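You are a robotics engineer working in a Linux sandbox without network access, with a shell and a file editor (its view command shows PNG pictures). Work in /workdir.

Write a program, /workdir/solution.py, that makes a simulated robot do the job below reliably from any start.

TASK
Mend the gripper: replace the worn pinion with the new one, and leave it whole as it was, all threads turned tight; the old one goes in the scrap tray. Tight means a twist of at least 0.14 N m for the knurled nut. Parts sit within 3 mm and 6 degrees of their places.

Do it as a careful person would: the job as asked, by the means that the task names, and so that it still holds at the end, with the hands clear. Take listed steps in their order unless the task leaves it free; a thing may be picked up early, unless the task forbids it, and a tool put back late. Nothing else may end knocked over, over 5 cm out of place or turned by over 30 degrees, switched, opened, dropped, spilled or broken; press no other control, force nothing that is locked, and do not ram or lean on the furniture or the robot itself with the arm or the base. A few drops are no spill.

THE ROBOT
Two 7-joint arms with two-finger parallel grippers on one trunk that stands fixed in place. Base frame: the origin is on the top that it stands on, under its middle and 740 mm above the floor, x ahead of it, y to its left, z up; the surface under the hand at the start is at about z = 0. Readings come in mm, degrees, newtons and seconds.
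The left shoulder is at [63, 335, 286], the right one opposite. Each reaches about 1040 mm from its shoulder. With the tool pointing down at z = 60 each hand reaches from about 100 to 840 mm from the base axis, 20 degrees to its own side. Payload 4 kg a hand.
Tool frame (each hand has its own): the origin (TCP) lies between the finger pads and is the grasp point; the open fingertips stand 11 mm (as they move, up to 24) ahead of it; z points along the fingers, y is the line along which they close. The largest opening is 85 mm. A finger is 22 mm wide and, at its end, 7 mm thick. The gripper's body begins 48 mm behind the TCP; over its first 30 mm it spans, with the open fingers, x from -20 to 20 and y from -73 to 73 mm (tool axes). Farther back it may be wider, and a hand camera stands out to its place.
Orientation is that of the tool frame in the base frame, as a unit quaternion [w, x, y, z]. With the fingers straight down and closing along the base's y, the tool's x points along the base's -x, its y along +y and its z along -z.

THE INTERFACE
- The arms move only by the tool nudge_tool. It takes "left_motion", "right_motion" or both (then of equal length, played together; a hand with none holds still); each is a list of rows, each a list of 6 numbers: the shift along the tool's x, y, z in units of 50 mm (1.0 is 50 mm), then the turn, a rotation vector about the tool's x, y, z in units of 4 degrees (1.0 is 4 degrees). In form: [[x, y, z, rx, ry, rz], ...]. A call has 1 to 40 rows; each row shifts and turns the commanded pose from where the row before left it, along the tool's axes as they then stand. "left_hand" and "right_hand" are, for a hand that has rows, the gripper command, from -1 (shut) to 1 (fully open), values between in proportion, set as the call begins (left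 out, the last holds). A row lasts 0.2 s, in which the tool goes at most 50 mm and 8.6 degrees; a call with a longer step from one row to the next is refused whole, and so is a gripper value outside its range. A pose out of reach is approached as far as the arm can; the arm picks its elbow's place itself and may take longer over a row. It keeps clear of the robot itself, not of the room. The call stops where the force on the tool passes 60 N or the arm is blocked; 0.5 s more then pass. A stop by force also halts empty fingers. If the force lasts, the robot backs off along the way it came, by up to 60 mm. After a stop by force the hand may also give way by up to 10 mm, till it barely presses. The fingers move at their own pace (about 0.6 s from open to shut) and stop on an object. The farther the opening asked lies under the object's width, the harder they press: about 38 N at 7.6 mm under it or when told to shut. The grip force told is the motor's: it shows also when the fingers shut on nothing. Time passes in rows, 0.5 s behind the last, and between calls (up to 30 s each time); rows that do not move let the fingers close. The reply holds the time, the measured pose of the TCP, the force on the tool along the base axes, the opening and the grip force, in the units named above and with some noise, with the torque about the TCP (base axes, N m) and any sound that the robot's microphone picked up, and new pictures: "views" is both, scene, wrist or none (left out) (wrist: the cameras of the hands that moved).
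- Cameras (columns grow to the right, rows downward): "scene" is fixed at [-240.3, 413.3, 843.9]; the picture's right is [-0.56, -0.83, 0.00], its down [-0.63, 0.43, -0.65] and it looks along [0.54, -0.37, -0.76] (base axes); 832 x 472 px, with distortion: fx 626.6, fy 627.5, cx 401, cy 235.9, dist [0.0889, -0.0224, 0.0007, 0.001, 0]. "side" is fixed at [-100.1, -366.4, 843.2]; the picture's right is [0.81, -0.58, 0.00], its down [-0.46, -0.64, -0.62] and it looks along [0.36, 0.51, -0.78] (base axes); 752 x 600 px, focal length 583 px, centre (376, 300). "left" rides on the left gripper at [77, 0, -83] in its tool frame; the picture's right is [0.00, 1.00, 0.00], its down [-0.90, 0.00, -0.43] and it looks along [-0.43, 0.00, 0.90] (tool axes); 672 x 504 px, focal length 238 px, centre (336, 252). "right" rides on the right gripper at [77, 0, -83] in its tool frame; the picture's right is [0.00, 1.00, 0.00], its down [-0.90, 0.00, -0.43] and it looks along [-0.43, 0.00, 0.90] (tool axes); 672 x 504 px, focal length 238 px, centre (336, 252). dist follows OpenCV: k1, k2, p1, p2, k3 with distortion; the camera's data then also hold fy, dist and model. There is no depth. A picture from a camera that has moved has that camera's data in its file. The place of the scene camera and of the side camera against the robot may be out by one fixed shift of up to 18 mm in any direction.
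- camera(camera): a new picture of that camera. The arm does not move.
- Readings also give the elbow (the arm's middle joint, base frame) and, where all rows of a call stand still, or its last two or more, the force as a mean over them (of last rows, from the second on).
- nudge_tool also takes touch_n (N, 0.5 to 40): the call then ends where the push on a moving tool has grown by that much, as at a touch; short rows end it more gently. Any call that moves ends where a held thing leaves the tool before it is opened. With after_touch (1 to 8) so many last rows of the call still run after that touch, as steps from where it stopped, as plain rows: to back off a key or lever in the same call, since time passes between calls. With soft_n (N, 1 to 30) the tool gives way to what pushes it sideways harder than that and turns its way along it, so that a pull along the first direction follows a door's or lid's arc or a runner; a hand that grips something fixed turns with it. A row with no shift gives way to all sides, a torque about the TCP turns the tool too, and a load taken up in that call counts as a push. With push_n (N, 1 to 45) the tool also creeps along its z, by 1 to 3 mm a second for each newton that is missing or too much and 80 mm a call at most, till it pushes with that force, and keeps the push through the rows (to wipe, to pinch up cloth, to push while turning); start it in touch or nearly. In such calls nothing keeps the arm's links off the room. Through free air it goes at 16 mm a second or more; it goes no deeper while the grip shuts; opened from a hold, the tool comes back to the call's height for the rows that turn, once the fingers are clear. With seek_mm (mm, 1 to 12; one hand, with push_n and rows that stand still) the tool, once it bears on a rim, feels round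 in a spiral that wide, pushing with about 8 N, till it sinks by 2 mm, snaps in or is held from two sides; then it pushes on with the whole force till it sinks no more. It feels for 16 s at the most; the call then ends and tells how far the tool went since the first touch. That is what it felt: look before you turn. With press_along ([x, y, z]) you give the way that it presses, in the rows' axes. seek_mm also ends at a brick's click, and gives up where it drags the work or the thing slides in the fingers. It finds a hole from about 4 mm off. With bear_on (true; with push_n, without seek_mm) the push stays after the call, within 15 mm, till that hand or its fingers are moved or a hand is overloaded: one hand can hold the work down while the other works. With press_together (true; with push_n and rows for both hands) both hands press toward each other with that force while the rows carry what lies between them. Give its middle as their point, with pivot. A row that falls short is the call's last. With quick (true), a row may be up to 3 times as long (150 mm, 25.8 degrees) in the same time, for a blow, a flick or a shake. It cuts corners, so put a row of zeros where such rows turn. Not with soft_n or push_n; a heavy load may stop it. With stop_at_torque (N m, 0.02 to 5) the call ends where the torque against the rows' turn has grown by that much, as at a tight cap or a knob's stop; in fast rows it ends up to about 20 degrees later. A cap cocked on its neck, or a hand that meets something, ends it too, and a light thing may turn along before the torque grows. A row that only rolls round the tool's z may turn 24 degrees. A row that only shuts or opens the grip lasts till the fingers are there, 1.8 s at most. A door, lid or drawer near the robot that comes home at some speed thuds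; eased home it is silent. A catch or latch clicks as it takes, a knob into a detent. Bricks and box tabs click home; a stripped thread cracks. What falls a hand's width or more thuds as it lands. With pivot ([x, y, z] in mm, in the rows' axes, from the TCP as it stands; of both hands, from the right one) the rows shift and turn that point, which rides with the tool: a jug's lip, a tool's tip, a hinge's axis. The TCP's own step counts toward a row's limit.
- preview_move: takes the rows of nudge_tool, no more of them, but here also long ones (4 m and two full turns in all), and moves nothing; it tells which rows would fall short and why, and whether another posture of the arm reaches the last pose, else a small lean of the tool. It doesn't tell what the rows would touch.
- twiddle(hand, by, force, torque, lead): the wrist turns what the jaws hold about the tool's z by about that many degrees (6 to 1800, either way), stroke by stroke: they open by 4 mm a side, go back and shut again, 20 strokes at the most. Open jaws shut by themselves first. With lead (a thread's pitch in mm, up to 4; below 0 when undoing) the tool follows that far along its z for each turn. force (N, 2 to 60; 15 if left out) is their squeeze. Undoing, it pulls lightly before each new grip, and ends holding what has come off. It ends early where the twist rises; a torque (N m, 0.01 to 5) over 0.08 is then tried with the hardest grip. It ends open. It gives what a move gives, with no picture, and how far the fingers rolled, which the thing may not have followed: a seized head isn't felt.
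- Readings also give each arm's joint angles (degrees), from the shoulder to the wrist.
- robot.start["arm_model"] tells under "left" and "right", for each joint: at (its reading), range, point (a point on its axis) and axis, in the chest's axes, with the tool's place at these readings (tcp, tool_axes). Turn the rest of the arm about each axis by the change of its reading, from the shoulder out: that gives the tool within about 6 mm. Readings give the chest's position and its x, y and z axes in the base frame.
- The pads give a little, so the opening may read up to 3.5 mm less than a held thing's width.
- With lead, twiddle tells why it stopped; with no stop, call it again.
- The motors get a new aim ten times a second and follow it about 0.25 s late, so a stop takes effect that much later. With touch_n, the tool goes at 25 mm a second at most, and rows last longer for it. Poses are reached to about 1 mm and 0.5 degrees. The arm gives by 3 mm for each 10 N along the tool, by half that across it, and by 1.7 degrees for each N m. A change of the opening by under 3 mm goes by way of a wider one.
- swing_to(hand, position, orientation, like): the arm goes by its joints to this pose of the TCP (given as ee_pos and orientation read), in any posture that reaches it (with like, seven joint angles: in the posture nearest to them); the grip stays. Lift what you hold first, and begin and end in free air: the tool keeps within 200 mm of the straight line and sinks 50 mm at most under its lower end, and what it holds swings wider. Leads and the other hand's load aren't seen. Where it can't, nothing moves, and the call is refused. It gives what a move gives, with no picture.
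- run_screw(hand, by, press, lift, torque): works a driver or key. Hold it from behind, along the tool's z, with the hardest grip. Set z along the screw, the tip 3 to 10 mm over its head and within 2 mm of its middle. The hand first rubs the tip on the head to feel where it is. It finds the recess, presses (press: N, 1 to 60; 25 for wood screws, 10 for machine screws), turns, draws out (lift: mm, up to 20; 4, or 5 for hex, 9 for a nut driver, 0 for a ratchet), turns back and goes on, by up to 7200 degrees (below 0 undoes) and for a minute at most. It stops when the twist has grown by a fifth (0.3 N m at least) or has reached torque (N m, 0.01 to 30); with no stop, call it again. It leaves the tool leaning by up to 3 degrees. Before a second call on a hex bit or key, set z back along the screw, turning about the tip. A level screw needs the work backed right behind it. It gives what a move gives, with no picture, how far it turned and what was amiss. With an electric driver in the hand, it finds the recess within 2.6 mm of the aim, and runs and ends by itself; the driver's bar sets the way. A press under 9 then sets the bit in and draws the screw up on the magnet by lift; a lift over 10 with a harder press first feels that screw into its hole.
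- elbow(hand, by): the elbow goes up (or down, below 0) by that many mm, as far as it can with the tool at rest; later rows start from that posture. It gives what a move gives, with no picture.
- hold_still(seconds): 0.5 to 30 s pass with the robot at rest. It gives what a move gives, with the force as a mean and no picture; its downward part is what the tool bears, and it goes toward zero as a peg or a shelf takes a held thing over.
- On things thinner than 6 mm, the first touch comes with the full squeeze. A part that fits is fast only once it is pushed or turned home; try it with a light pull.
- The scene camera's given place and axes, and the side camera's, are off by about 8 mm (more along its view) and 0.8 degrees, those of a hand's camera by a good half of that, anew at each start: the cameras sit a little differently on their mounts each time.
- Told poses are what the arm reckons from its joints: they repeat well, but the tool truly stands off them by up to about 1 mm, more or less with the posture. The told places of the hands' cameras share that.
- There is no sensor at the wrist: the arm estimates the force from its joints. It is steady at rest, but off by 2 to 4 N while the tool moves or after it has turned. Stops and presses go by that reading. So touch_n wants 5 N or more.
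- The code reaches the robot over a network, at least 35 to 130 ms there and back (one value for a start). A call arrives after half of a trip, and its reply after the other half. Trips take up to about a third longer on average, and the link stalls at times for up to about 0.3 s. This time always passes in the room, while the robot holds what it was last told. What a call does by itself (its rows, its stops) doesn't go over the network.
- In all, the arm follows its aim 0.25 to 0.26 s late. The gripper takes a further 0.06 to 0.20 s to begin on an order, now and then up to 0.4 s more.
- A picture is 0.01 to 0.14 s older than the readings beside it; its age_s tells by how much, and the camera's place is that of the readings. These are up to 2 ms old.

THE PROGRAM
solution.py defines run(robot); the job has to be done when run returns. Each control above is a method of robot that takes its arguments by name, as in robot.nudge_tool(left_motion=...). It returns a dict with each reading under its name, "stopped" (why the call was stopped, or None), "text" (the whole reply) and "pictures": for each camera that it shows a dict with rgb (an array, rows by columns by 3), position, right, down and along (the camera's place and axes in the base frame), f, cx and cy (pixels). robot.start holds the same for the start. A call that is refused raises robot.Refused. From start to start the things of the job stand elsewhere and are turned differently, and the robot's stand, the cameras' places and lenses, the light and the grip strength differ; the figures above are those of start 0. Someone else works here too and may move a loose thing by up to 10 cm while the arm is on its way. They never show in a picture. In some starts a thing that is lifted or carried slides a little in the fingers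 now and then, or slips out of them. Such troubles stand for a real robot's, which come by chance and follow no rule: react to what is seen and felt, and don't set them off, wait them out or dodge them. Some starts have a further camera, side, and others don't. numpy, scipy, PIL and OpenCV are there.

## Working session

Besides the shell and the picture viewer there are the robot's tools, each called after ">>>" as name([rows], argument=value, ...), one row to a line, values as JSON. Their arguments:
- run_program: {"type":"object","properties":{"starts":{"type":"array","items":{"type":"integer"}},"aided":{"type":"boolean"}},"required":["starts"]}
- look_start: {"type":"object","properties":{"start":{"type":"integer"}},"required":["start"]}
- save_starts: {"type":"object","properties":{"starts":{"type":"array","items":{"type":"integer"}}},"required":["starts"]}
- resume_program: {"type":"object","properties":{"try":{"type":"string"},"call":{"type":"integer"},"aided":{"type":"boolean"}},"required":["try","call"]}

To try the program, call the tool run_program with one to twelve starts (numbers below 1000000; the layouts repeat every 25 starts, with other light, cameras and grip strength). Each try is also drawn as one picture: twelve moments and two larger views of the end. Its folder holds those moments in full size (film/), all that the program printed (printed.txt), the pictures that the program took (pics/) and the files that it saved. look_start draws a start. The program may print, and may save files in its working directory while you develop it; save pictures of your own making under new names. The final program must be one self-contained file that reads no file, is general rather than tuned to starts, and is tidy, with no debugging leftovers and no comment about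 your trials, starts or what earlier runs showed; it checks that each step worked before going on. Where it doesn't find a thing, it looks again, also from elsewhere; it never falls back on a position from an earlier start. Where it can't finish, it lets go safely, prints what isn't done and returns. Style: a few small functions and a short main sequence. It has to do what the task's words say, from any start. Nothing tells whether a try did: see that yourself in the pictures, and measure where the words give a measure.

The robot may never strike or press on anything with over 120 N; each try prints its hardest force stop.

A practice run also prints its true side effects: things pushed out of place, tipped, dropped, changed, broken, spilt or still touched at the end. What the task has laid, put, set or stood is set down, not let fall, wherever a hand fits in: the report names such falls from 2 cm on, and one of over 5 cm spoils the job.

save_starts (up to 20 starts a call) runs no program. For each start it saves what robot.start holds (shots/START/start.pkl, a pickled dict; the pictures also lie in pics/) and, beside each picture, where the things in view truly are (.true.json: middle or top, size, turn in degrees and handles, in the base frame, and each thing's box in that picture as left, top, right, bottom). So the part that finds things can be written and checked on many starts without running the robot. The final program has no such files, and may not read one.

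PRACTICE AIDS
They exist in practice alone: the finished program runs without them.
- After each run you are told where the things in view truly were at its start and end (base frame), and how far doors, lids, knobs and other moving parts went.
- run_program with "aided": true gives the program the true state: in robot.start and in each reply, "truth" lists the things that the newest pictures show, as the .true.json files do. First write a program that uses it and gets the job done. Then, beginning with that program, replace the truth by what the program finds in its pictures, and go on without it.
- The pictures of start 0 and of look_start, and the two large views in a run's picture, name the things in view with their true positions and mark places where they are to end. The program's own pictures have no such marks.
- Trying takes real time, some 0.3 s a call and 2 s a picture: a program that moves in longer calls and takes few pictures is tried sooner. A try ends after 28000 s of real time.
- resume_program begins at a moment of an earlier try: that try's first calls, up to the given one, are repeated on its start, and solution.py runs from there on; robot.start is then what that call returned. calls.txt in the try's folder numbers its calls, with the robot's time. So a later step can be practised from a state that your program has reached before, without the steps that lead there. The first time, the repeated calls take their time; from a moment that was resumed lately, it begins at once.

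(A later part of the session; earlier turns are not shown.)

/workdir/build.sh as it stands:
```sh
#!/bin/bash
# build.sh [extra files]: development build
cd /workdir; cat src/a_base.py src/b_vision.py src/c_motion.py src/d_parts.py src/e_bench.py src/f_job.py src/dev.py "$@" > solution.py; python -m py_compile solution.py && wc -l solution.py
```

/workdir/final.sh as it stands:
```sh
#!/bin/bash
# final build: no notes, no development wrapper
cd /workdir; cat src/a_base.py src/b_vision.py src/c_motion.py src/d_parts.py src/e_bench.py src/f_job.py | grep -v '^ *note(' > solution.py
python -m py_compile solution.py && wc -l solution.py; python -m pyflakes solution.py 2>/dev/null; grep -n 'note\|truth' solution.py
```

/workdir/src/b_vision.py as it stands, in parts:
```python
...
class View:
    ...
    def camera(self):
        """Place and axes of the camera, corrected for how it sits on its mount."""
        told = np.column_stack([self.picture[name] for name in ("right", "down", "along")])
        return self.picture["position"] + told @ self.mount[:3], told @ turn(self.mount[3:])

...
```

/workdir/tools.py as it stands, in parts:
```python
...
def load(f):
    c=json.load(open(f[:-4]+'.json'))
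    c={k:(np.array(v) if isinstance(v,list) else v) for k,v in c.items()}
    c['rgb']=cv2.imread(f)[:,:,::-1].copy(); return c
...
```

>>> run_program(starts=[1004,309,310,311,324,312,313,314,315,316,317,318])

```text
start 1004: the program ran to its end; ended at 815 s after 450 calls; force stops 0; side effects: none; picture: runs/039_start1004/film.png
truly, at the start (base frame, mm): gripper housing middle [238.0, 39.0, 34.0], turned -74.0 degrees; finger rack middle [234.0, 28.0, 52.0], turned -74.0 degrees; finger rack middle [241.0, 51.0, 52.0], turned 106.0 degrees; pinion middle [124.0, 96.0, 11.0], turned 11.0 degrees; bearing bridge middle [238.0, 39.0, 61.0], turned -74.0 degrees; knurled nut middle [202.0, 29.0, 73.0], turned -74.0 degrees; knurled nut middle [273.0, 49.0, 73.0], turned -74.0 degrees; worn pinion middle [238.0, 39.0, 37.0], turned -74.0 degrees; scrap tray top [200.0, -170.0, 4.0], turned 90.0 degrees; leaflet middle [464.0, 51.0, 133.0], turned -94.0 degrees; spares dish middle [200.0, 320.0, 8.0], turned -90.0 degrees; scrap tray middle [200.0, -170.0, 8.0], turned -90.0 degrees
truly, at the end (base frame, mm): gripper housing middle [238.0, 39.0, 34.0], turned -74.0 degrees; finger rack middle [234.0, 28.0, 52.0], turned -74.0 degrees; finger rack middle [241.0, 51.0, 52.0], turned 106.0 degrees; pinion middle [237.0, 39.0, 37.0], turned 16.0 degrees; bearing bridge middle [238.0, 40.0, 61.0], turned -74.0 degrees; knurled nut middle [202.0, 29.0, 73.0], turned -177.0 degrees; knurled nut middle [273.0, 49.0, 73.0], turned -179.0 degrees; worn pinion middle [213.0, -156.0, 15.0], turned -98.0 degrees; scrap tray top [200.0, -170.0, 4.0], turned 90.0 degrees; spares dish middle [200.0, 320.0, 8.0], turned -90.0 degrees

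start 309: the program ran to its end; ended at 893 s after 457 calls; force stops 0; side effects: none; picture: runs/039_start309/film.png
truly, at the start (base frame, mm): gripper housing middle [166.0, 46.0, 34.0], turned -101.0 degrees; finger rack middle [158.0, 37.0, 52.0], turned -101.0 degrees; finger rack middle [174.0, 54.0, 52.0], turned 79.0 degrees; pinion middle [98.0, 229.0, 11.0], turned 16.0 degrees; bearing bridge middle [166.0, 46.0, 61.0], turned -101.0 degrees; knurled nut middle [130.0, 52.0, 73.0], turned -101.0 degrees; knurled nut middle [202.0, 39.0, 73.0], turned -101.0 degrees; worn pinion middle [166.0, 46.0, 37.0], turned -101.0 degrees; leaflet middle [468.0, -15.0, 133.0], turned -99.0 degrees; scrap tray middle [200.0, -270.0, 8.0], turned -90.0 degrees; spares dish middle [200.0, 220.0, 8.0], turned -90.0 degrees
truly, at the end (base frame, mm): gripper housing middle [166.0, 45.0, 34.0], turned -100.0 degrees; finger rack middle [158.0, 36.0, 52.0], turned -100.0 degrees; finger rack middle [175.0, 54.0, 52.0], turned 80.0 degrees; pinion middle [167.0, 45.0, 37.0], turned 110.0 degrees; bearing bridge middle [166.0, 46.0, 61.0], turned -100.0 degrees; knurled nut middle [130.0, 52.0, 73.0], turned -161.0 degrees; knurled nut middle [203.0, 38.0, 73.0], turned 178.0 degrees; worn pinion middle [218.0, -265.0, 15.0], turned -130.0 degrees; scrap tray middle [200.0, -270.0, 8.0], turned -90.0 degrees; spares dish middle [200.0, 220.0, 8.0], turned -90.0 degrees

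start 310: the program ran to its end; ended at 890 s after 474 calls; force stops 0; side effects: none; picture: runs/039_start310/film.png
truly, at the start (base frame, mm): gripper housing middle [211.0, 74.0, 34.0], turned -108.0 degrees; finger rack middle [202.0, 66.0, 52.0], turned -108.0 degrees; finger rack middle [221.0, 81.0, 52.0], turned 72.0 degrees; pinion middle [116.0, 221.0, 11.0], turned -149.0 degrees; bearing bridge middle [211.0, 74.0, 61.0], turned -108.0 degrees; knurled nut middle [176.0, 85.0, 73.0], turned -108.0 degrees; knurled nut middle [247.0, 63.0, 73.0], turned -108.0 degrees; worn pinion middle [211.0, 74.0, 37.0], turned -108.0 degrees; scrap tray top [200.0, -170.0, 4.0], turned 90.0 degrees; leaflet middle [448.0, 11.0, 133.0], turned -103.0 degrees; spares dish middle [200.0, 320.0, 8.0], turned -90.0 degrees; scrap tray middle [200.0, -170.0, 8.0], turned -90.0 degrees
truly, at the end (base frame, mm): gripper housing middle [212.0, 73.0, 34.0], turned -108.0 degrees; finger rack middle [203.0, 66.0, 52.0], turned -108.0 degrees; finger rack middle [221.0, 81.0, 52.0], turned 72.0 degrees; pinion middle [212.0, 74.0, 37.0], turned -168.0 degrees; bearing bridge middle [212.0, 74.0, 61.0], turned -108.0 degrees; knurled nut middle [177.0, 85.0, 73.0], turned 132.0 degrees; knurled nut middle [247.0, 62.0, 73.0], turned 145.0 degrees; worn pinion middle [215.0, -157.0, 15.0], turned -99.0 degrees; scrap tray top [200.0, -170.0, 4.0], turned 90.0 degrees; spares dish middle [200.0, 320.0, 8.0], turned -90.0 degrees

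start 311: the program ran to its end; ended at 910 s after 481 calls; force stops 0; side effects: none; picture: runs/039_start311/film.png
truly, at the start (base frame, mm): gripper housing middle [198.0, -13.0, 34.0], turned -94.0 degrees; finger rack middle [190.0, -22.0, 52.0], turned -94.0 degrees; finger rack middle [205.0, -3.0, 52.0], turned 86.0 degrees; pinion middle [77.0, 57.0, 11.0], turned -145.0 degrees; bearing bridge middle [197.0, -13.0, 61.0], turned -94.0 degrees; knurled nut middle [161.0, -10.0, 73.0], turned -94.0 degrees; knurled nut middle [234.0, -16.0, 73.0], turned -94.0 degrees; worn pinion middle [197.0, -13.0, 37.0], turned -94.0 degrees; scrap tray top [200.0, -270.0, 4.0], turned 90.0 degrees; leaflet middle [382.0, -157.0, 133.0], turned -92.0 degrees; spares dish middle [200.0, 220.0, 8.0], turned -90.0 degrees; scrap tray middle [200.0, -270.0, 8.0], turned -90.0 degrees
truly, at the end (base frame, mm): gripper housing middle [198.0, -13.0, 34.0], turned -94.0 degrees; finger rack middle [191.0, -22.0, 52.0], turned -94.0 degrees; finger rack middle [205.0, -3.0, 52.0], turned 86.0 degrees; pinion middle [198.0, -12.0, 37.0], turned 176.0 degrees; bearing bridge middle [197.0, -13.0, 61.0], turned -94.0 degrees; knurled nut middle [161.0, -10.0, 73.0], turned 171.0 degrees; knurled nut middle [235.0, -16.0, 73.0], turned 174.0 degrees; worn pinion middle [221.0, -261.0, 15.0], turned -68.0 degrees; scrap tray top [200.0, -270.0, 4.0], turned 90.0 degrees; leaflet middle [382.0, -157.0, 133.0], turned -92.0 degrees; scrap tray middle [200.0, -270.0, 8.0], turned -90.0 degrees; spares dish middle [200.0, 220.0, 8.0], turned -90.0 degrees

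start 324: the program ran to its end; ended at 871 s after 468 calls; force stops 0; side effects: none; picture: runs/039_start324/film.png
truly, at the start (base frame, mm): gripper housing middle [177.0, 44.0, 34.0], turned -126.0 degrees; finger rack middle [165.0, 40.0, 52.0], turned -126.0 degrees; finger rack middle [188.0, 48.0, 52.0], turned 54.0 degrees; pinion middle [287.0, 322.0, 11.0], turned -159.0 degrees; bearing bridge middle [177.0, 44.0, 61.0], turned -126.0 degrees; knurled nut middle [147.0, 66.0, 73.0], turned -126.0 degrees; knurled nut middle [206.0, 22.0, 73.0], turned -126.0 degrees; scrap tray top [200.0, -170.0, 4.0], turned 90.0 degrees; leaflet middle [446.0, 53.0, 133.0], turned -78.0 degrees; scrap tray middle [200.0, -170.0, 8.0], turned -90.0 degrees; spares dish middle [200.0, 320.0, 8.0], turned -90.0 degrees
truly, at the end (base frame, mm): gripper housing middle [177.0, 43.0, 34.0], turned -127.0 degrees; finger rack middle [166.0, 39.0, 52.0], turned -127.0 degrees; finger rack middle [188.0, 48.0, 52.0], turned 53.0 degrees; pinion middle [177.0, 44.0, 37.0], turned -97.0 degrees; bearing bridge middle [177.0, 44.0, 61.0], turned -126.0 degrees; knurled nut middle [147.0, 66.0, 73.0], turned 136.0 degrees; knurled nut middle [206.0, 21.0, 73.0], turned 122.0 degrees; worn pinion middle [213.0, -157.0, 15.0], turned -172.0 degrees; scrap tray top [200.0, -170.0, 4.0], turned 90.0 degrees; spares dish middle [200.0, 320.0, 8.0], turned -90.0 degrees

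start 312: the program ran to its end; ended at 853 s after 452 calls; force stops 0; side effects: none; picture: runs/039_start312/film.png
truly, at the start (base frame, mm): gripper housing middle [166.0, 21.0, 34.0], turned -60.0 degrees; finger rack middle [166.0, 9.0, 52.0], turned -60.0 degrees; finger rack middle [167.0, 33.0, 52.0], turned 120.0 degrees; pinion middle [130.0, 185.0, 15.0], turned 16.0 degrees; bearing bridge middle [166.0, 21.0, 61.0], turned -60.0 degrees; knurled nut middle [134.0, 2.0, 73.0], turned -60.0 degrees; knurled nut middle [199.0, 39.0, 73.0], turned -60.0 degrees; worn pinion middle [166.0, 21.0, 37.0], turned -60.0 degrees; scrap tray top [200.0, -270.0, 4.0], turned 90.0 degrees; leaflet middle [425.0, -24.0, 133.0], turned -81.0 degrees; scrap tray middle [200.0, -270.0, 8.0], turned -90.0 degrees; spares dish middle [153.0, 226.0, 8.0], turned -90.0 degrees
truly, at the end (base frame, mm): gripper housing middle [166.0, 21.0, 34.0], turned -60.0 degrees; finger rack middle [166.0, 9.0, 52.0], turned -60.0 degrees; finger rack middle [167.0, 33.0, 52.0], turned 120.0 degrees; pinion middle [166.0, 21.0, 37.0], turned 29.0 degrees; bearing bridge middle [166.0, 20.0, 61.0], turned -60.0 degrees; knurled nut middle [134.0, 2.0, 73.0], turned -156.0 degrees; knurled nut middle [199.0, 39.0, 73.0], turned -166.0 degrees; worn pinion middle [219.0, -264.0, 15.0], turned -129.0 degrees; scrap tray top [200.0, -270.0, 4.0], turned 90.0 degrees; scrap tray middle [200.0, -270.0, 8.0], turned -90.0 degrees

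start 313: the program ran to its end; ended at 851 s after 475 calls; force stops 0; side effects: none; picture: runs/039_start313/film.png
truly, at the start (base frame, mm): gripper housing middle [202.0, 81.0, 34.0], turned -98.0 degrees; finger rack middle [194.0, 72.0, 52.0], turned -98.0 degrees; finger rack middle [210.0, 90.0, 52.0], turned 82.0 degrees; bearing bridge middle [202.0, 81.0, 61.0], turned -98.0 degrees; knurled nut middle [166.0, 86.0, 73.0], turned -98.0 degrees; knurled nut middle [239.0, 76.0, 73.0], turned -98.0 degrees; worn pinion middle [202.0, 81.0, 37.0], turned -98.0 degrees; scrap tray top [200.0, -170.0, 4.0], turned 90.0 degrees; leaflet middle [454.0, 85.0, 133.0], turned -98.0 degrees; scrap tray middle [200.0, -170.0, 8.0], turned -90.0 degrees; spares dish middle [200.0, 320.0, 8.0], turned -90.0 degrees
truly, at the end (base frame, mm): gripper housing middle [202.0, 81.0, 34.0], turned -98.0 degrees; finger rack middle [195.0, 72.0, 52.0], turned -98.0 degrees; finger rack middle [210.0, 90.0, 52.0], turned 82.0 degrees; pinion middle [202.0, 81.0, 37.0], turned 53.0 degrees; bearing bridge middle [203.0, 81.0, 61.0], turned -98.0 degrees; knurled nut middle [166.0, 86.0, 73.0], turned 163.0 degrees; knurled nut middle [239.0, 75.0, 73.0], turned 164.0 degrees; worn pinion middle [215.0, -156.0, 15.0], turned -99.0 degrees; scrap tray top [200.0, -170.0, 4.0], turned 90.0 degrees; spares dish middle [200.0, 320.0, 8.0], turned -90.0 degrees

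start 314: the program ran to its end; ended at 1077 s after 540 calls; force stops 0; side effects: none; picture: runs/039_start314/film.png
truly, at the start (base frame, mm): gripper housing middle [188.0, 32.0, 34.0], turned -85.0 degrees; finger rack middle [182.0, 22.0, 52.0], turned -85.0 degrees; finger rack middle [193.0, 43.0, 52.0], turned 95.0 degrees; pinion middle [72.0, 129.0, 11.0], turned -49.0 degrees; bearing bridge middle [187.0, 32.0, 61.0], turned -85.0 degrees; knurled nut middle [151.0, 29.0, 73.0], turned -85.0 degrees; knurled nut middle [224.0, 36.0, 73.0], turned -85.0 degrees; worn pinion middle [187.0, 32.0, 37.0], turned -85.0 degrees; scrap tray top [200.0, -170.0, 4.0], turned 90.0 degrees; leaflet middle [428.0, 109.0, 133.0], turned -96.0 degrees; spares dish middle [200.0, 320.0, 8.0], turned -90.0 degrees; scrap tray middle [200.0, -170.0, 8.0], turned -90.0 degrees
truly, at the end (base frame, mm): gripper housing middle [188.0, 32.0, 34.0], turned -85.0 degrees; finger rack middle [182.0, 22.0, 52.0], turned -85.0 degrees; finger rack middle [194.0, 43.0, 52.0], turned 95.0 degrees; pinion middle [188.0, 33.0, 37.0], turned -85.0 degrees; bearing bridge middle [187.0, 33.0, 61.0], turned -85.0 degrees; knurled nut middle [151.0, 29.0, 73.0], turned 177.0 degrees; knurled nut middle [225.0, 35.0, 73.0], turned -143.0 degrees; worn pinion middle [214.0, -157.0, 15.0], turned -100.0 degrees; scrap tray top [200.0, -170.0, 4.0], turned 90.0 degrees; spares dish middle [200.0, 320.0, 8.0], turned -90.0 degrees

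start 315: the program ran to its end; ended at 833 s after 453 calls; force stops 0; side effects: none; picture: runs/039_start315/film.png
truly, at the start (base frame, mm): gripper housing middle [136.0, 39.0, 34.0], turned -103.0 degrees; finger rack middle [127.0, 31.0, 52.0], turned -103.0 degrees; finger rack middle [144.0, 47.0, 52.0], turned 77.0 degrees; pinion middle [295.0, 101.0, 11.0], turned -74.0 degrees; bearing bridge middle [136.0, 39.0, 61.0], turned -103.0 degrees; knurled nut middle [100.0, 47.0, 73.0], turned -103.0 degrees; knurled nut middle [172.0, 31.0, 73.0], turned -103.0 degrees; worn pinion middle [136.0, 39.0, 37.0], turned -103.0 degrees; scrap tray top [200.0, -170.0, 4.0], turned 90.0 degrees; leaflet middle [465.0, 31.0, 133.0], turned -92.0 degrees; spares dish middle [200.0, 320.0, 8.0], turned -90.0 degrees; scrap tray middle [200.0, -170.0, 8.0], turned -90.0 degrees
truly, at the end (base frame, mm): gripper housing middle [136.0, 39.0, 34.0], turned -103.0 degrees; finger rack middle [127.0, 31.0, 52.0], turned -103.0 degrees; finger rack middle [145.0, 47.0, 52.0], turned 78.0 degrees; pinion middle [136.0, 39.0, 37.0], turned -13.0 degrees; bearing bridge middle [136.0, 39.0, 61.0], turned -103.0 degrees; knurled nut middle [100.0, 47.0, 73.0], turned 150.0 degrees; knurled nut middle [172.0, 31.0, 73.0], turned 150.0 degrees; worn pinion middle [213.0, -158.0, 15.0], turned -172.0 degrees; scrap tray top [200.0, -170.0, 4.0], turned 90.0 degrees; spares dish middle [200.0, 320.0, 8.0], turned -90.0 degrees

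start 316: the program ran to its end; ended at 892 s after 469 calls; force stops 0; side effects: none; picture: runs/039_start316/film.png
truly, at the start (base frame, mm): gripper housing middle [190.0, 61.0, 34.0], turned -99.0 degrees; finger rack middle [182.0, 53.0, 52.0], turned -99.0 degrees; finger rack middle [198.0, 70.0, 52.0], turned 81.0 degrees; pinion middle [324.0, 412.0, 11.0], turned 106.0 degrees; bearing bridge middle [190.0, 62.0, 61.0], turned -99.0 degrees; knurled nut middle [154.0, 67.0, 73.0], turned -99.0 degrees; knurled nut middle [227.0, 56.0, 73.0], turned -99.0 degrees; worn pinion middle [190.0, 62.0, 37.0], turned -99.0 degrees; scrap tray top [200.0, -170.0, 4.0], turned 90.0 degrees; leaflet middle [414.0, 122.0, 133.0], turned -97.0 degrees; scrap tray middle [200.0, -170.0, 8.0], turned -90.0 degrees; spares dish middle [200.0, 320.0, 8.0], turned -90.0 degrees
truly, at the end (base frame, mm): gripper housing middle [190.0, 61.0, 34.0], turned -99.0 degrees; finger rack middle [182.0, 53.0, 52.0], turned -99.0 degrees; finger rack middle [198.0, 70.0, 52.0], turned 81.0 degrees; pinion middle [190.0, 62.0, 37.0], turned 80.0 degrees; bearing bridge middle [191.0, 61.0, 61.0], turned -99.0 degrees; knurled nut middle [154.0, 67.0, 73.0], turned 161.0 degrees; knurled nut middle [227.0, 56.0, 73.0], turned 161.0 degrees; worn pinion middle [214.0, -157.0, 15.0], turned -100.0 degrees; scrap tray top [200.0, -170.0, 4.0], turned 90.0 degrees; spares dish middle [200.0, 320.0, 8.0], turned -90.0 degrees; leaflet middle [414.0, 122.0, 133.0], turned -97.0 degrees

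start 317: the program ran to its end; ended at 1032 s after 598 calls; force stops 0; side effects: none; picture: runs/039_start317/film.png
truly, at the start (base frame, mm): gripper housing middle [206.0, 100.0, 34.0], turned -74.0 degrees; finger rack middle [202.0, 88.0, 52.0], turned -74.0 degrees; finger rack middle [209.0, 111.0, 52.0], turned 106.0 degrees; pinion middle [69.0, 103.0, 11.0], turned 67.0 degrees; bearing bridge middle [206.0, 100.0, 61.0], turned -74.0 degrees; knurled nut middle [170.0, 90.0, 73.0], turned -74.0 degrees; knurled nut middle [241.0, 110.0, 73.0], turned -74.0 degrees; worn pinion middle [206.0, 100.0, 37.0], turned -74.0 degrees; scrap tray top [200.0, -170.0, 4.0], turned 90.0 degrees; leaflet middle [450.0, 149.0, 133.0], turned -86.0 degrees; scrap tray middle [200.0, -170.0, 8.0], turned -90.0 degrees
truly, at the end (base frame, mm): gripper housing middle [206.0, 100.0, 34.0], turned -74.0 degrees; finger rack middle [202.0, 88.0, 52.0], turned -74.0 degrees; finger rack middle [209.0, 111.0, 52.0], turned 105.0 degrees; pinion middle [206.0, 100.0, 37.0], turned 76.0 degrees; bearing bridge middle [206.0, 100.0, 61.0], turned -75.0 degrees; knurled nut middle [170.0, 90.0, 73.0], turned 179.0 degrees; knurled nut middle [241.0, 110.0, 73.0], turned 178.0 degrees; worn pinion middle [212.0, -158.0, 15.0], turned -114.0 degrees; scrap tray top [200.0, -170.0, 4.0], turned 90.0 degrees; spares dish middle [200.0, 320.0, 8.0], turned -90.0 degrees; leaflet middle [450.0, 149.0, 133.0], turned -86.0 degrees
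The new pinion: it slipped out of the fingers.
The new pinion: the fingers met something on their way down.
The new pinion: the fingers met something on their way down.

start 318: the program ran to its end; ended at 899 s after 471 calls; force stops 0; side effects: none; picture: runs/039_start318/film.png
truly, at the start (base frame, mm): gripper housing middle [165.0, 85.0, 34.0], turned -64.0 degrees; finger rack middle [163.0, 74.0, 52.0], turned -64.0 degrees; finger rack middle [166.0, 97.0, 52.0], turned 116.0 degrees; pinion middle [320.0, 418.0, 11.0], turned 36.0 degrees; bearing bridge middle [165.0, 85.0, 61.0], turned -64.0 degrees; knurled nut middle [132.0, 69.0, 73.0], turned -64.0 degrees; knurled nut middle [198.0, 102.0, 73.0], turned -64.0 degrees; worn pinion middle [165.0, 85.0, 37.0], turned -64.0 degrees; scrap tray top [200.0, -170.0, 4.0], turned 90.0 degrees; leaflet middle [385.0, 53.0, 133.0], turned -95.0 degrees; spares dish middle [200.0, 320.0, 8.0], turned -90.0 degrees; scrap tray middle [200.0, -170.0, 8.0], turned -90.0 degrees
truly, at the end (base frame, mm): gripper housing middle [165.0, 85.0, 34.0], turned -64.0 degrees; finger rack middle [164.0, 74.0, 52.0], turned -64.0 degrees; finger rack middle [166.0, 97.0, 52.0], turned 116.0 degrees; pinion middle [165.0, 86.0, 37.0], turned 26.0 degrees; bearing bridge middle [165.0, 86.0, 61.0], turned -64.0 degrees; knurled nut middle [132.0, 69.0, 73.0], turned -154.0 degrees; knurled nut middle [198.0, 102.0, 73.0], turned 178.0 degrees; worn pinion middle [212.0, -156.0, 15.0], turned -84.0 degrees; scrap tray top [200.0, -170.0, 4.0], turned 90.0 degrees; spares dish middle [200.0, 320.0, 8.0], turned -90.0 degrees
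```

```bash
cd /workdir; python - <<'E'
import json,glob,os
for f in sorted(glob.glob('/workdir/runs/039_start314/pics/*t.json'),key=lambda f:int(os.path.basename(f).split('_')[0])):
    j=json.load(open(f))
    if int(os.path.basename(f).split('_')[0])>80: print(os.path.basename(f)[:-9],[round(x) for x in j['position']],end='; ')
E
```

```text
082_ [111, 26, 218]; 087_ [161, 5, 218]; 096_r [80, 202, 160]; 100_r [147, 86, 160]; 169_r [205, 242, 166]; 233_r [269, 244, 166]; 250_r [401, -165, 158]; 267_r [123, 246, 152]; 271_r [290, -133, 407]; 287_r [278, -94, 159]; 291_r [291, -133, 408]; 296_r [74, 207, 160]; 300_r [139, 91, 160]; 317_r [230, 97, 188]; 321_r [123, 248, 145]; 325_r [188, 133, 145]; 342_r [220, 101, 200]; 347_r [400, -165, 155]; 351_r [333, -281, 155]; 368_r [220, 102, 210]; 372_r [204, 243, 167]; 376_r [110, 148, 167]; 434_r [162, -47, 223]; 438_r [268, 244, 167]; 442_r [303, 116, 167]; 446_r [209, 243, 168]; 450_r [115, 148, 167]; 454_r [315, 167, 167]; 458_r [200, 100, 168]; 463_r [323, 28, 165]; 480_r [150, 202, 170]; 484_r [204, 243, 167]; 488_r [110, 149, 168]; 492_r [242, 115, 153]; 497_r [215, 235, 148]; 501_r [250, 107, 148]; 505_r [111, 171, 154]; 524_r [91, 188, 186]; 529_r [153, 239, 167]; 534_r [58, 145, 168]; 590_r [280, -19, 224]; 
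```

View /workdir/runs/039_start314/film.png

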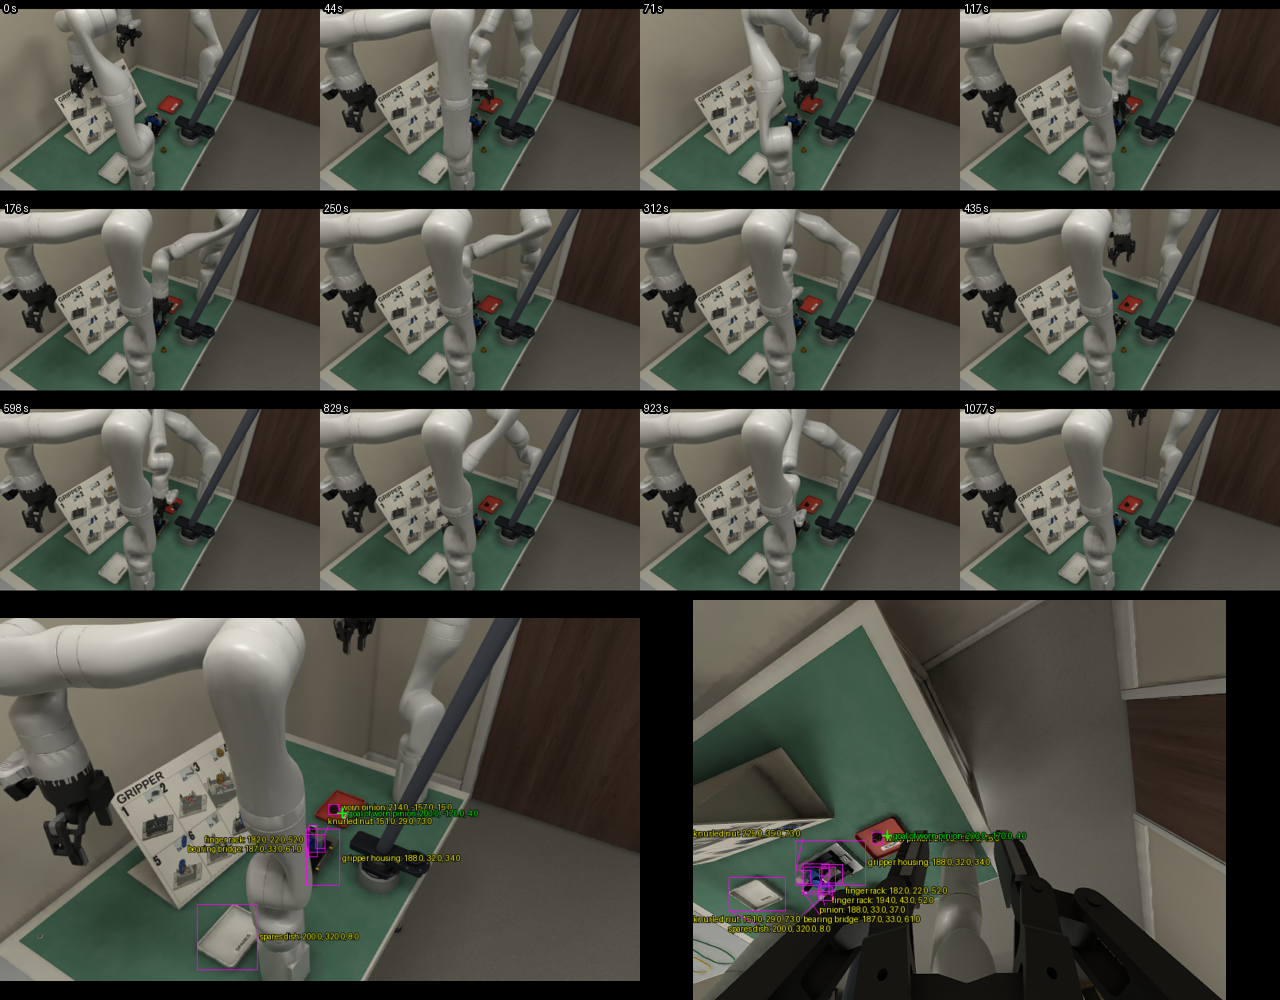

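View /workdir/runs/039_start317/film.png

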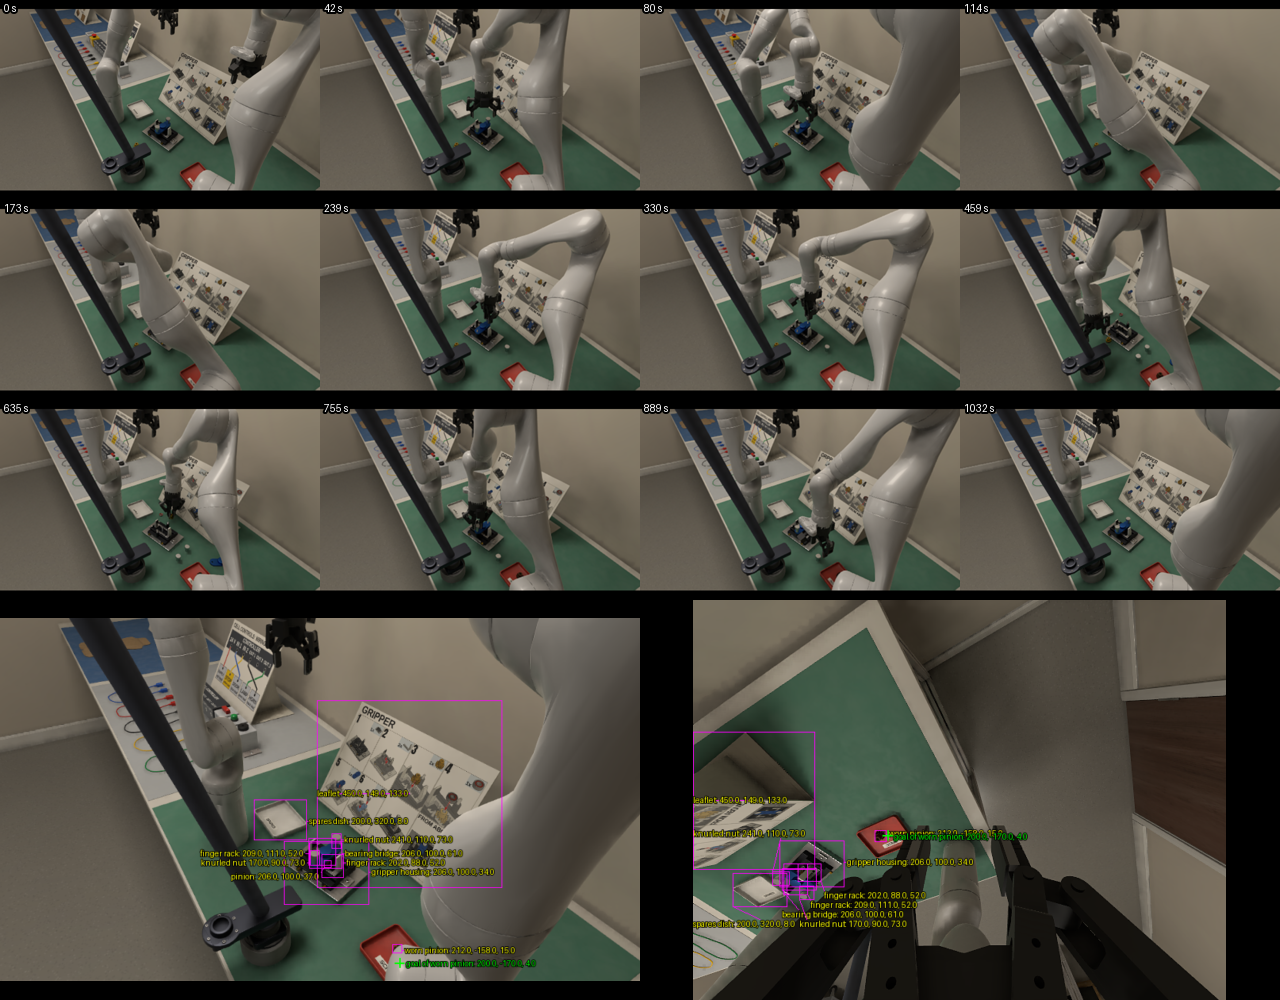

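```bash
cd /workdir; python - <<'E'
import cv2,numpy as np
ims=[]
for n in (233,372,376,438,442,446,450,454,458,463,480,484,488,492,497,524):
    im=cv2.imread(f'runs/039_start314/pics/{n}_right.png')[130:330,190:490]
    im=cv2.resize(np.uint8(np.clip(im*1.3,0,255)),None,fx=1.25,fy=1.25,interpolation=cv2.INTER_CUBIC); cv2.putText(im,str(n),(4,16),0,.6,(0,255,255),1); ims.append(im)
cv2.imwrite('m.png',np.vstack([np.hstack(ims[i:i+4]) for i in range(0,16,4)]))
E
```

```text
(no output)
```

View /workdir/m.png

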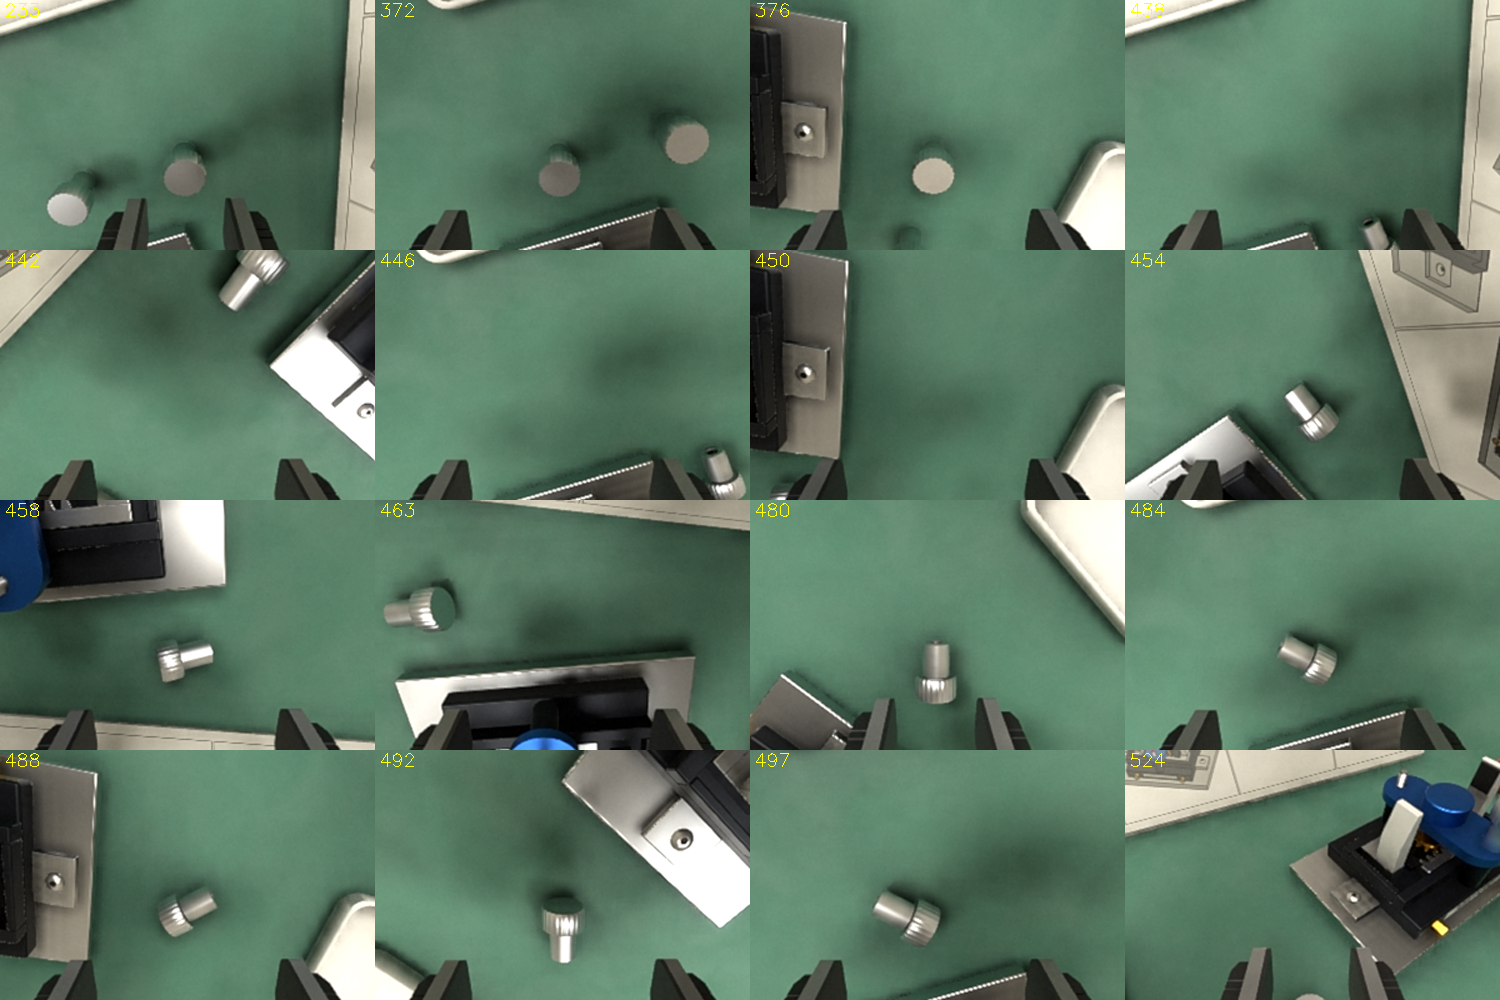

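```bash
cd /workdir; python - <<'E'
import glob,os
calls=[l.split() for l in open('runs/039_start314/calls.txt')]
cams=[int(c[0]) for c in calls if c[3]=='camera']
pics=sorted({int(os.path.basename(f).split('_')[0]) for f in glob.glob('runs/039_start314/pics/*.png')}-{0})
m=dict(zip(pics,cams)); print(m[376],m[434],m[438],m[442])
print(' '.join(f'{c[0]}:{c[1]}:{c[3][:3]}' for c in calls[m[376]-1:m[376]+16])); print(' '.join(f'{c[0]}:{c[1]}:{c[3][:3]}' for c in calls[m[434]-5:m[442]]))
E
cat > x_peek.py <<'E'
def experiment(robot):
    s=robot.start
    print(s['clock'],s['right_ee_pos'],s['right_finger_gap'])
    for cam in ('right','scene','left'):
        r=robot.camera(camera=cam)
        print(cam,[(t['centre'],t['tilt']) for t in r['truth'] if 'centre' in t and t['name'] in ('knurled nut',)])
E
./build.sh x_peek.py
```

```text
334 388 392 396
334:547.5:cam 335:552.3:pre 336:552.4:pre 337:556.6:nud 338:557.7:nud 339:559.7:nud 340:560.7:nud 341:562.3:nud 342:562.7:pre 343:562.8:pre 344:565.7:nud 345:566.7:nud 346:569.0:nud 347:569.8:nud 348:570.8:nud 349:571.6:nud 350:573.9:nud
384:655.8:nud 385:687.4:twi 386:688.4:nud 387:689.9:nud 388:690.0:cam 389:691.5:pre 390:691.7:pre 391:696.5:nud 392:696.6:cam 393:697.7:pre 394:697.8:pre 395:700.4:nud 396:700.5:cam
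1567 solution.py
```

>>> resume_program(try="039_start314", call=341, aided=true)

```text
start 314: the program ran to its end; ended at 563 s after 3 calls; force stops 0; side effects: gr nut0 is still touched; picture: runs/040_start314/film.png
truly, at the start (base frame, mm): gripper housing middle [188.0, 32.0, 34.0], turned -85.0 degrees; finger rack middle [182.0, 22.0, 52.0], turned -85.0 degrees; finger rack middle [193.0, 43.0, 52.0], turned 95.0 degrees; pinion middle [72.0, 129.0, 11.0], turned -49.0 degrees; bearing bridge middle [187.0, 32.0, 61.0], turned -85.0 degrees; knurled nut middle [151.0, 29.0, 73.0], turned -85.0 degrees; knurled nut middle [224.0, 36.0, 73.0], turned -85.0 degrees; worn pinion middle [187.0, 32.0, 37.0], turned -85.0 degrees; scrap tray top [200.0, -170.0, 4.0], turned 90.0 degrees; leaflet middle [428.0, 109.0, 133.0], turned -96.0 degrees; spares dish middle [200.0, 320.0, 8.0], turned -90.0 degrees; scrap tray middle [200.0, -170.0, 8.0], turned -90.0 degrees
truly, at the end (base frame, mm): gripper housing middle [188.0, 32.0, 34.0], turned -85.0 degrees; finger rack middle [182.0, 22.0, 52.0], turned -85.0 degrees; finger rack middle [194.0, 43.0, 52.0], turned 95.0 degrees; pinion middle [188.0, 33.0, 37.0], turned -85.0 degrees; bearing bridge middle [187.0, 33.0, 61.0], turned -85.0 degrees; knurled nut middle [185.0, 167.0, 35.0], turned -150.0 degrees; knurled nut middle [275.0, 100.0, 10.0], turned -167.0 degrees; worn pinion middle [214.0, -157.0, 15.0], turned -100.0 degrees; scrap tray top [200.0, -170.0, 4.0], turned 90.0 degrees; spares dish middle [200.0, 320.0, 8.0], turned -90.0 degrees; leaflet middle [428.0, 109.0, 133.0], turned -96.0 degrees; scrap tray middle [200.0, -170.0, 8.0], turned -90.0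 degrees
562.3 [184.9, 167.6, 58.2] 21.1
right [([185.0, 167.0, 35.0], 0), ([275.0, 100.0, 10.0], 78)]
scene [([185.0, 167.0, 35.0], 0), ([275.0, 100.0, 10.0], 78)]
left [([185.0, 167.0, 35.0], 0), ([275.0, 100.0, 10.0], 78)]
real 4 sim 562.3 calls 3 MB 98
```

>>> resume_program(try="039_start314", call=346, aided=true)

```text
start 314: the program ran to its end; ended at 569 s after 3 calls; force stops 0; side effects: gr nut0 is still touched; picture: runs/041_start314/film.png
truly, at the start (base frame, mm): gripper housing middle [188.0, 32.0, 34.0], turned -85.0 degrees; finger rack middle [182.0, 22.0, 52.0], turned -85.0 degrees; finger rack middle [193.0, 43.0, 52.0], turned 95.0 degrees; pinion middle [72.0, 129.0, 11.0], turned -49.0 degrees; bearing bridge middle [187.0, 32.0, 61.0], turned -85.0 degrees; knurled nut middle [151.0, 29.0, 73.0], turned -85.0 degrees; knurled nut middle [224.0, 36.0, 73.0], turned -85.0 degrees; worn pinion middle [187.0, 32.0, 37.0], turned -85.0 degrees; scrap tray top [200.0, -170.0, 4.0], turned 90.0 degrees; leaflet middle [428.0, 109.0, 133.0], turned -96.0 degrees; spares dish middle [200.0, 320.0, 8.0], turned -90.0 degrees; scrap tray middle [200.0, -170.0, 8.0], turned -90.0 degrees
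truly, at the end (base frame, mm): gripper housing middle [188.0, 32.0, 34.0], turned -85.0 degrees; finger rack middle [182.0, 22.0, 52.0], turned -85.0 degrees; finger rack middle [194.0, 43.0, 52.0], turned 95.0 degrees; pinion middle [188.0, 33.0, 37.0], turned -85.0 degrees; bearing bridge middle [187.0, 33.0, 61.0], turned -85.0 degrees; knurled nut middle [151.0, 29.0, 79.0], turned -149.0 degrees; knurled nut middle [275.0, 100.0, 10.0], turned -167.0 degrees; worn pinion middle [214.0, -157.0, 15.0], turned -100.0 degrees; scrap tray top [200.0, -170.0, 4.0], turned 90.0 degrees; scrap tray middle [200.0, -170.0, 8.0], turned -90.0 degrees; leaflet middle [428.0, 109.0, 133.0], turned -96.0 degrees; spares dish middle [200.0, 320.0, 8.0], turned -90.0 degrees
569.0 [151.2, 29.6, 102.2] 21.1
right [([151.0, 29.0, 79.0], 0), ([275.0, 100.0, 10.0], 78)]
scene [([151.0, 29.0, 79.0], 0), ([275.0, 100.0, 10.0], 78)]
left [([151.0, 29.0, 79.0], 0), ([275.0, 100.0, 10.0], 78)]
real 3 sim 569.0 calls 3 MB 98
```

```bash
cd /workdir; tail -8 solution.py; cat runs/039_start314/pics/372_right.json; echo; cat runs/039_start314/pics/376_right.json; echo; cat runs/039_start314/pics/233_right.json
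```

```text
    ts = [t for t in bench.robot.truth if t['name'] == _NAMES[piece.name] and 'centre' in t]
    return min(ts, key=lambda t: apart(t['centre'], near)) if ts else None
def experiment(robot):
    s=robot.start
    print(s['clock'],s['right_ee_pos'],s['right_finger_gap'])
    for cam in ('right','scene','left'):
        r=robot.camera(camera=cam)
        print(cam,[(t['centre'],t['tilt']) for t in r['truth'] if 'centre' in t and t['name'] in ('knurled nut',)])
{"position": [204.5, 242.8, 167.3], "right": [0.9648, -0.2627, 0.0075], "down": [-0.2402, -0.8701, 0.4304], "along": [-0.1066, -0.4171, -0.9026], "f": 237.8, "cx": 336.0, "cy": 252.0, "age_s": 0.031}
{"position": [110.3, 148.4, 167.0], "right": [-0.2606, 0.9654, -0.0003], "down": [0.8694, 0.2348, 0.4349], "along": [0.4199, 0.1131, -0.9005], "f": 237.8, "cx": 336.0, "cy": 252.0, "age_s": 0.018}
{"position": [268.8, 243.5, 165.5], "right": [0.9649, -0.2627, 0.0014], "down": [-0.2375, -0.8699, 0.4324], "along": [-0.1123, -0.4176, -0.9017], "f": 237.8, "cx": 336.0, "cy": 252.0, "age_s": 0.034}
```

>>> resume_program(try="039_start314", call=338, aided=true)

```text
start 314: the program ran to its end; ended at 558 s after 3 calls; force stops 0; side effects: none; picture: runs/042_start314/film.png
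truly, at the start (base frame, mm): gripper housing middle [188.0, 32.0, 34.0], turned -85.0 degrees; finger rack middle [182.0, 22.0, 52.0], turned -85.0 degrees; finger rack middle [193.0, 43.0, 52.0], turned 95.0 degrees; pinion middle [72.0, 129.0, 11.0], turned -49.0 degrees; bearing bridge middle [187.0, 32.0, 61.0], turned -85.0 degrees; knurled nut middle [151.0, 29.0, 73.0], turned -85.0 degrees; knurled nut middle [224.0, 36.0, 73.0], turned -85.0 degrees; worn pinion middle [187.0, 32.0, 37.0], turned -85.0 degrees; scrap tray top [200.0, -170.0, 4.0], turned 90.0 degrees; leaflet middle [428.0, 109.0, 133.0], turned -96.0 degrees; spares dish middle [200.0, 320.0, 8.0], turned -90.0 degrees; scrap tray middle [200.0, -170.0, 8.0], turned -90.0 degrees
truly, at the end (base frame, mm): gripper housing middle [188.0, 32.0, 34.0], turned -85.0 degrees; finger rack middle [182.0, 22.0, 52.0], turned -85.0 degrees; finger rack middle [194.0, 43.0, 52.0], turned 95.0 degrees; pinion middle [188.0, 33.0, 37.0], turned -85.0 degrees; bearing bridge middle [187.0, 33.0, 61.0], turned -85.0 degrees; knurled nut middle [184.0, 168.0, 15.0], turned -150.0 degrees; knurled nut middle [275.0, 100.0, 10.0], turned -167.0 degrees; worn pinion middle [214.0, -157.0, 15.0], turned -100.0 degrees; scrap tray top [200.0, -170.0, 4.0], turned 90.0 degrees; spares dish middle [200.0, 320.0, 8.0], turned -90.0 degrees; leaflet middle [428.0, 109.0, 133.0], turned -96.0 degrees; scrap tray middle [200.0, -170.0, 8.0], turned -90.0 degrees
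557.7 [184.6, 167.8, 64.0] 33.1
right [([184.0, 168.0, 15.0], 0), ([275.0, 100.0, 10.0], 78)]
scene [([184.0, 168.0, 15.0], 0), ([275.0, 100.0, 10.0], 78)]
left [([184.0, 168.0, 15.0], 0), ([275.0, 100.0, 10.0], 78)]
real 6 sim 557.7 calls 3 MB 98
```

```bash
cd /workdir; ./final.sh; cmp solution.py solution_039.py && echo same; grep -nE 'open\(|pickle|imwrite|imread|truth|TODO|debug|trial|earlier' solution.py; grep -n '^import\|^from' solution.py
```

```text
1464 solution.py
same
5:import contextlib
6:import itertools
7:import math
8:from dataclasses import dataclass, field, replace
10:import cv2
11:import numpy as np
12:from scipy import ndimage, optimize
13:from scipy.spatial.transform import Rotation
```

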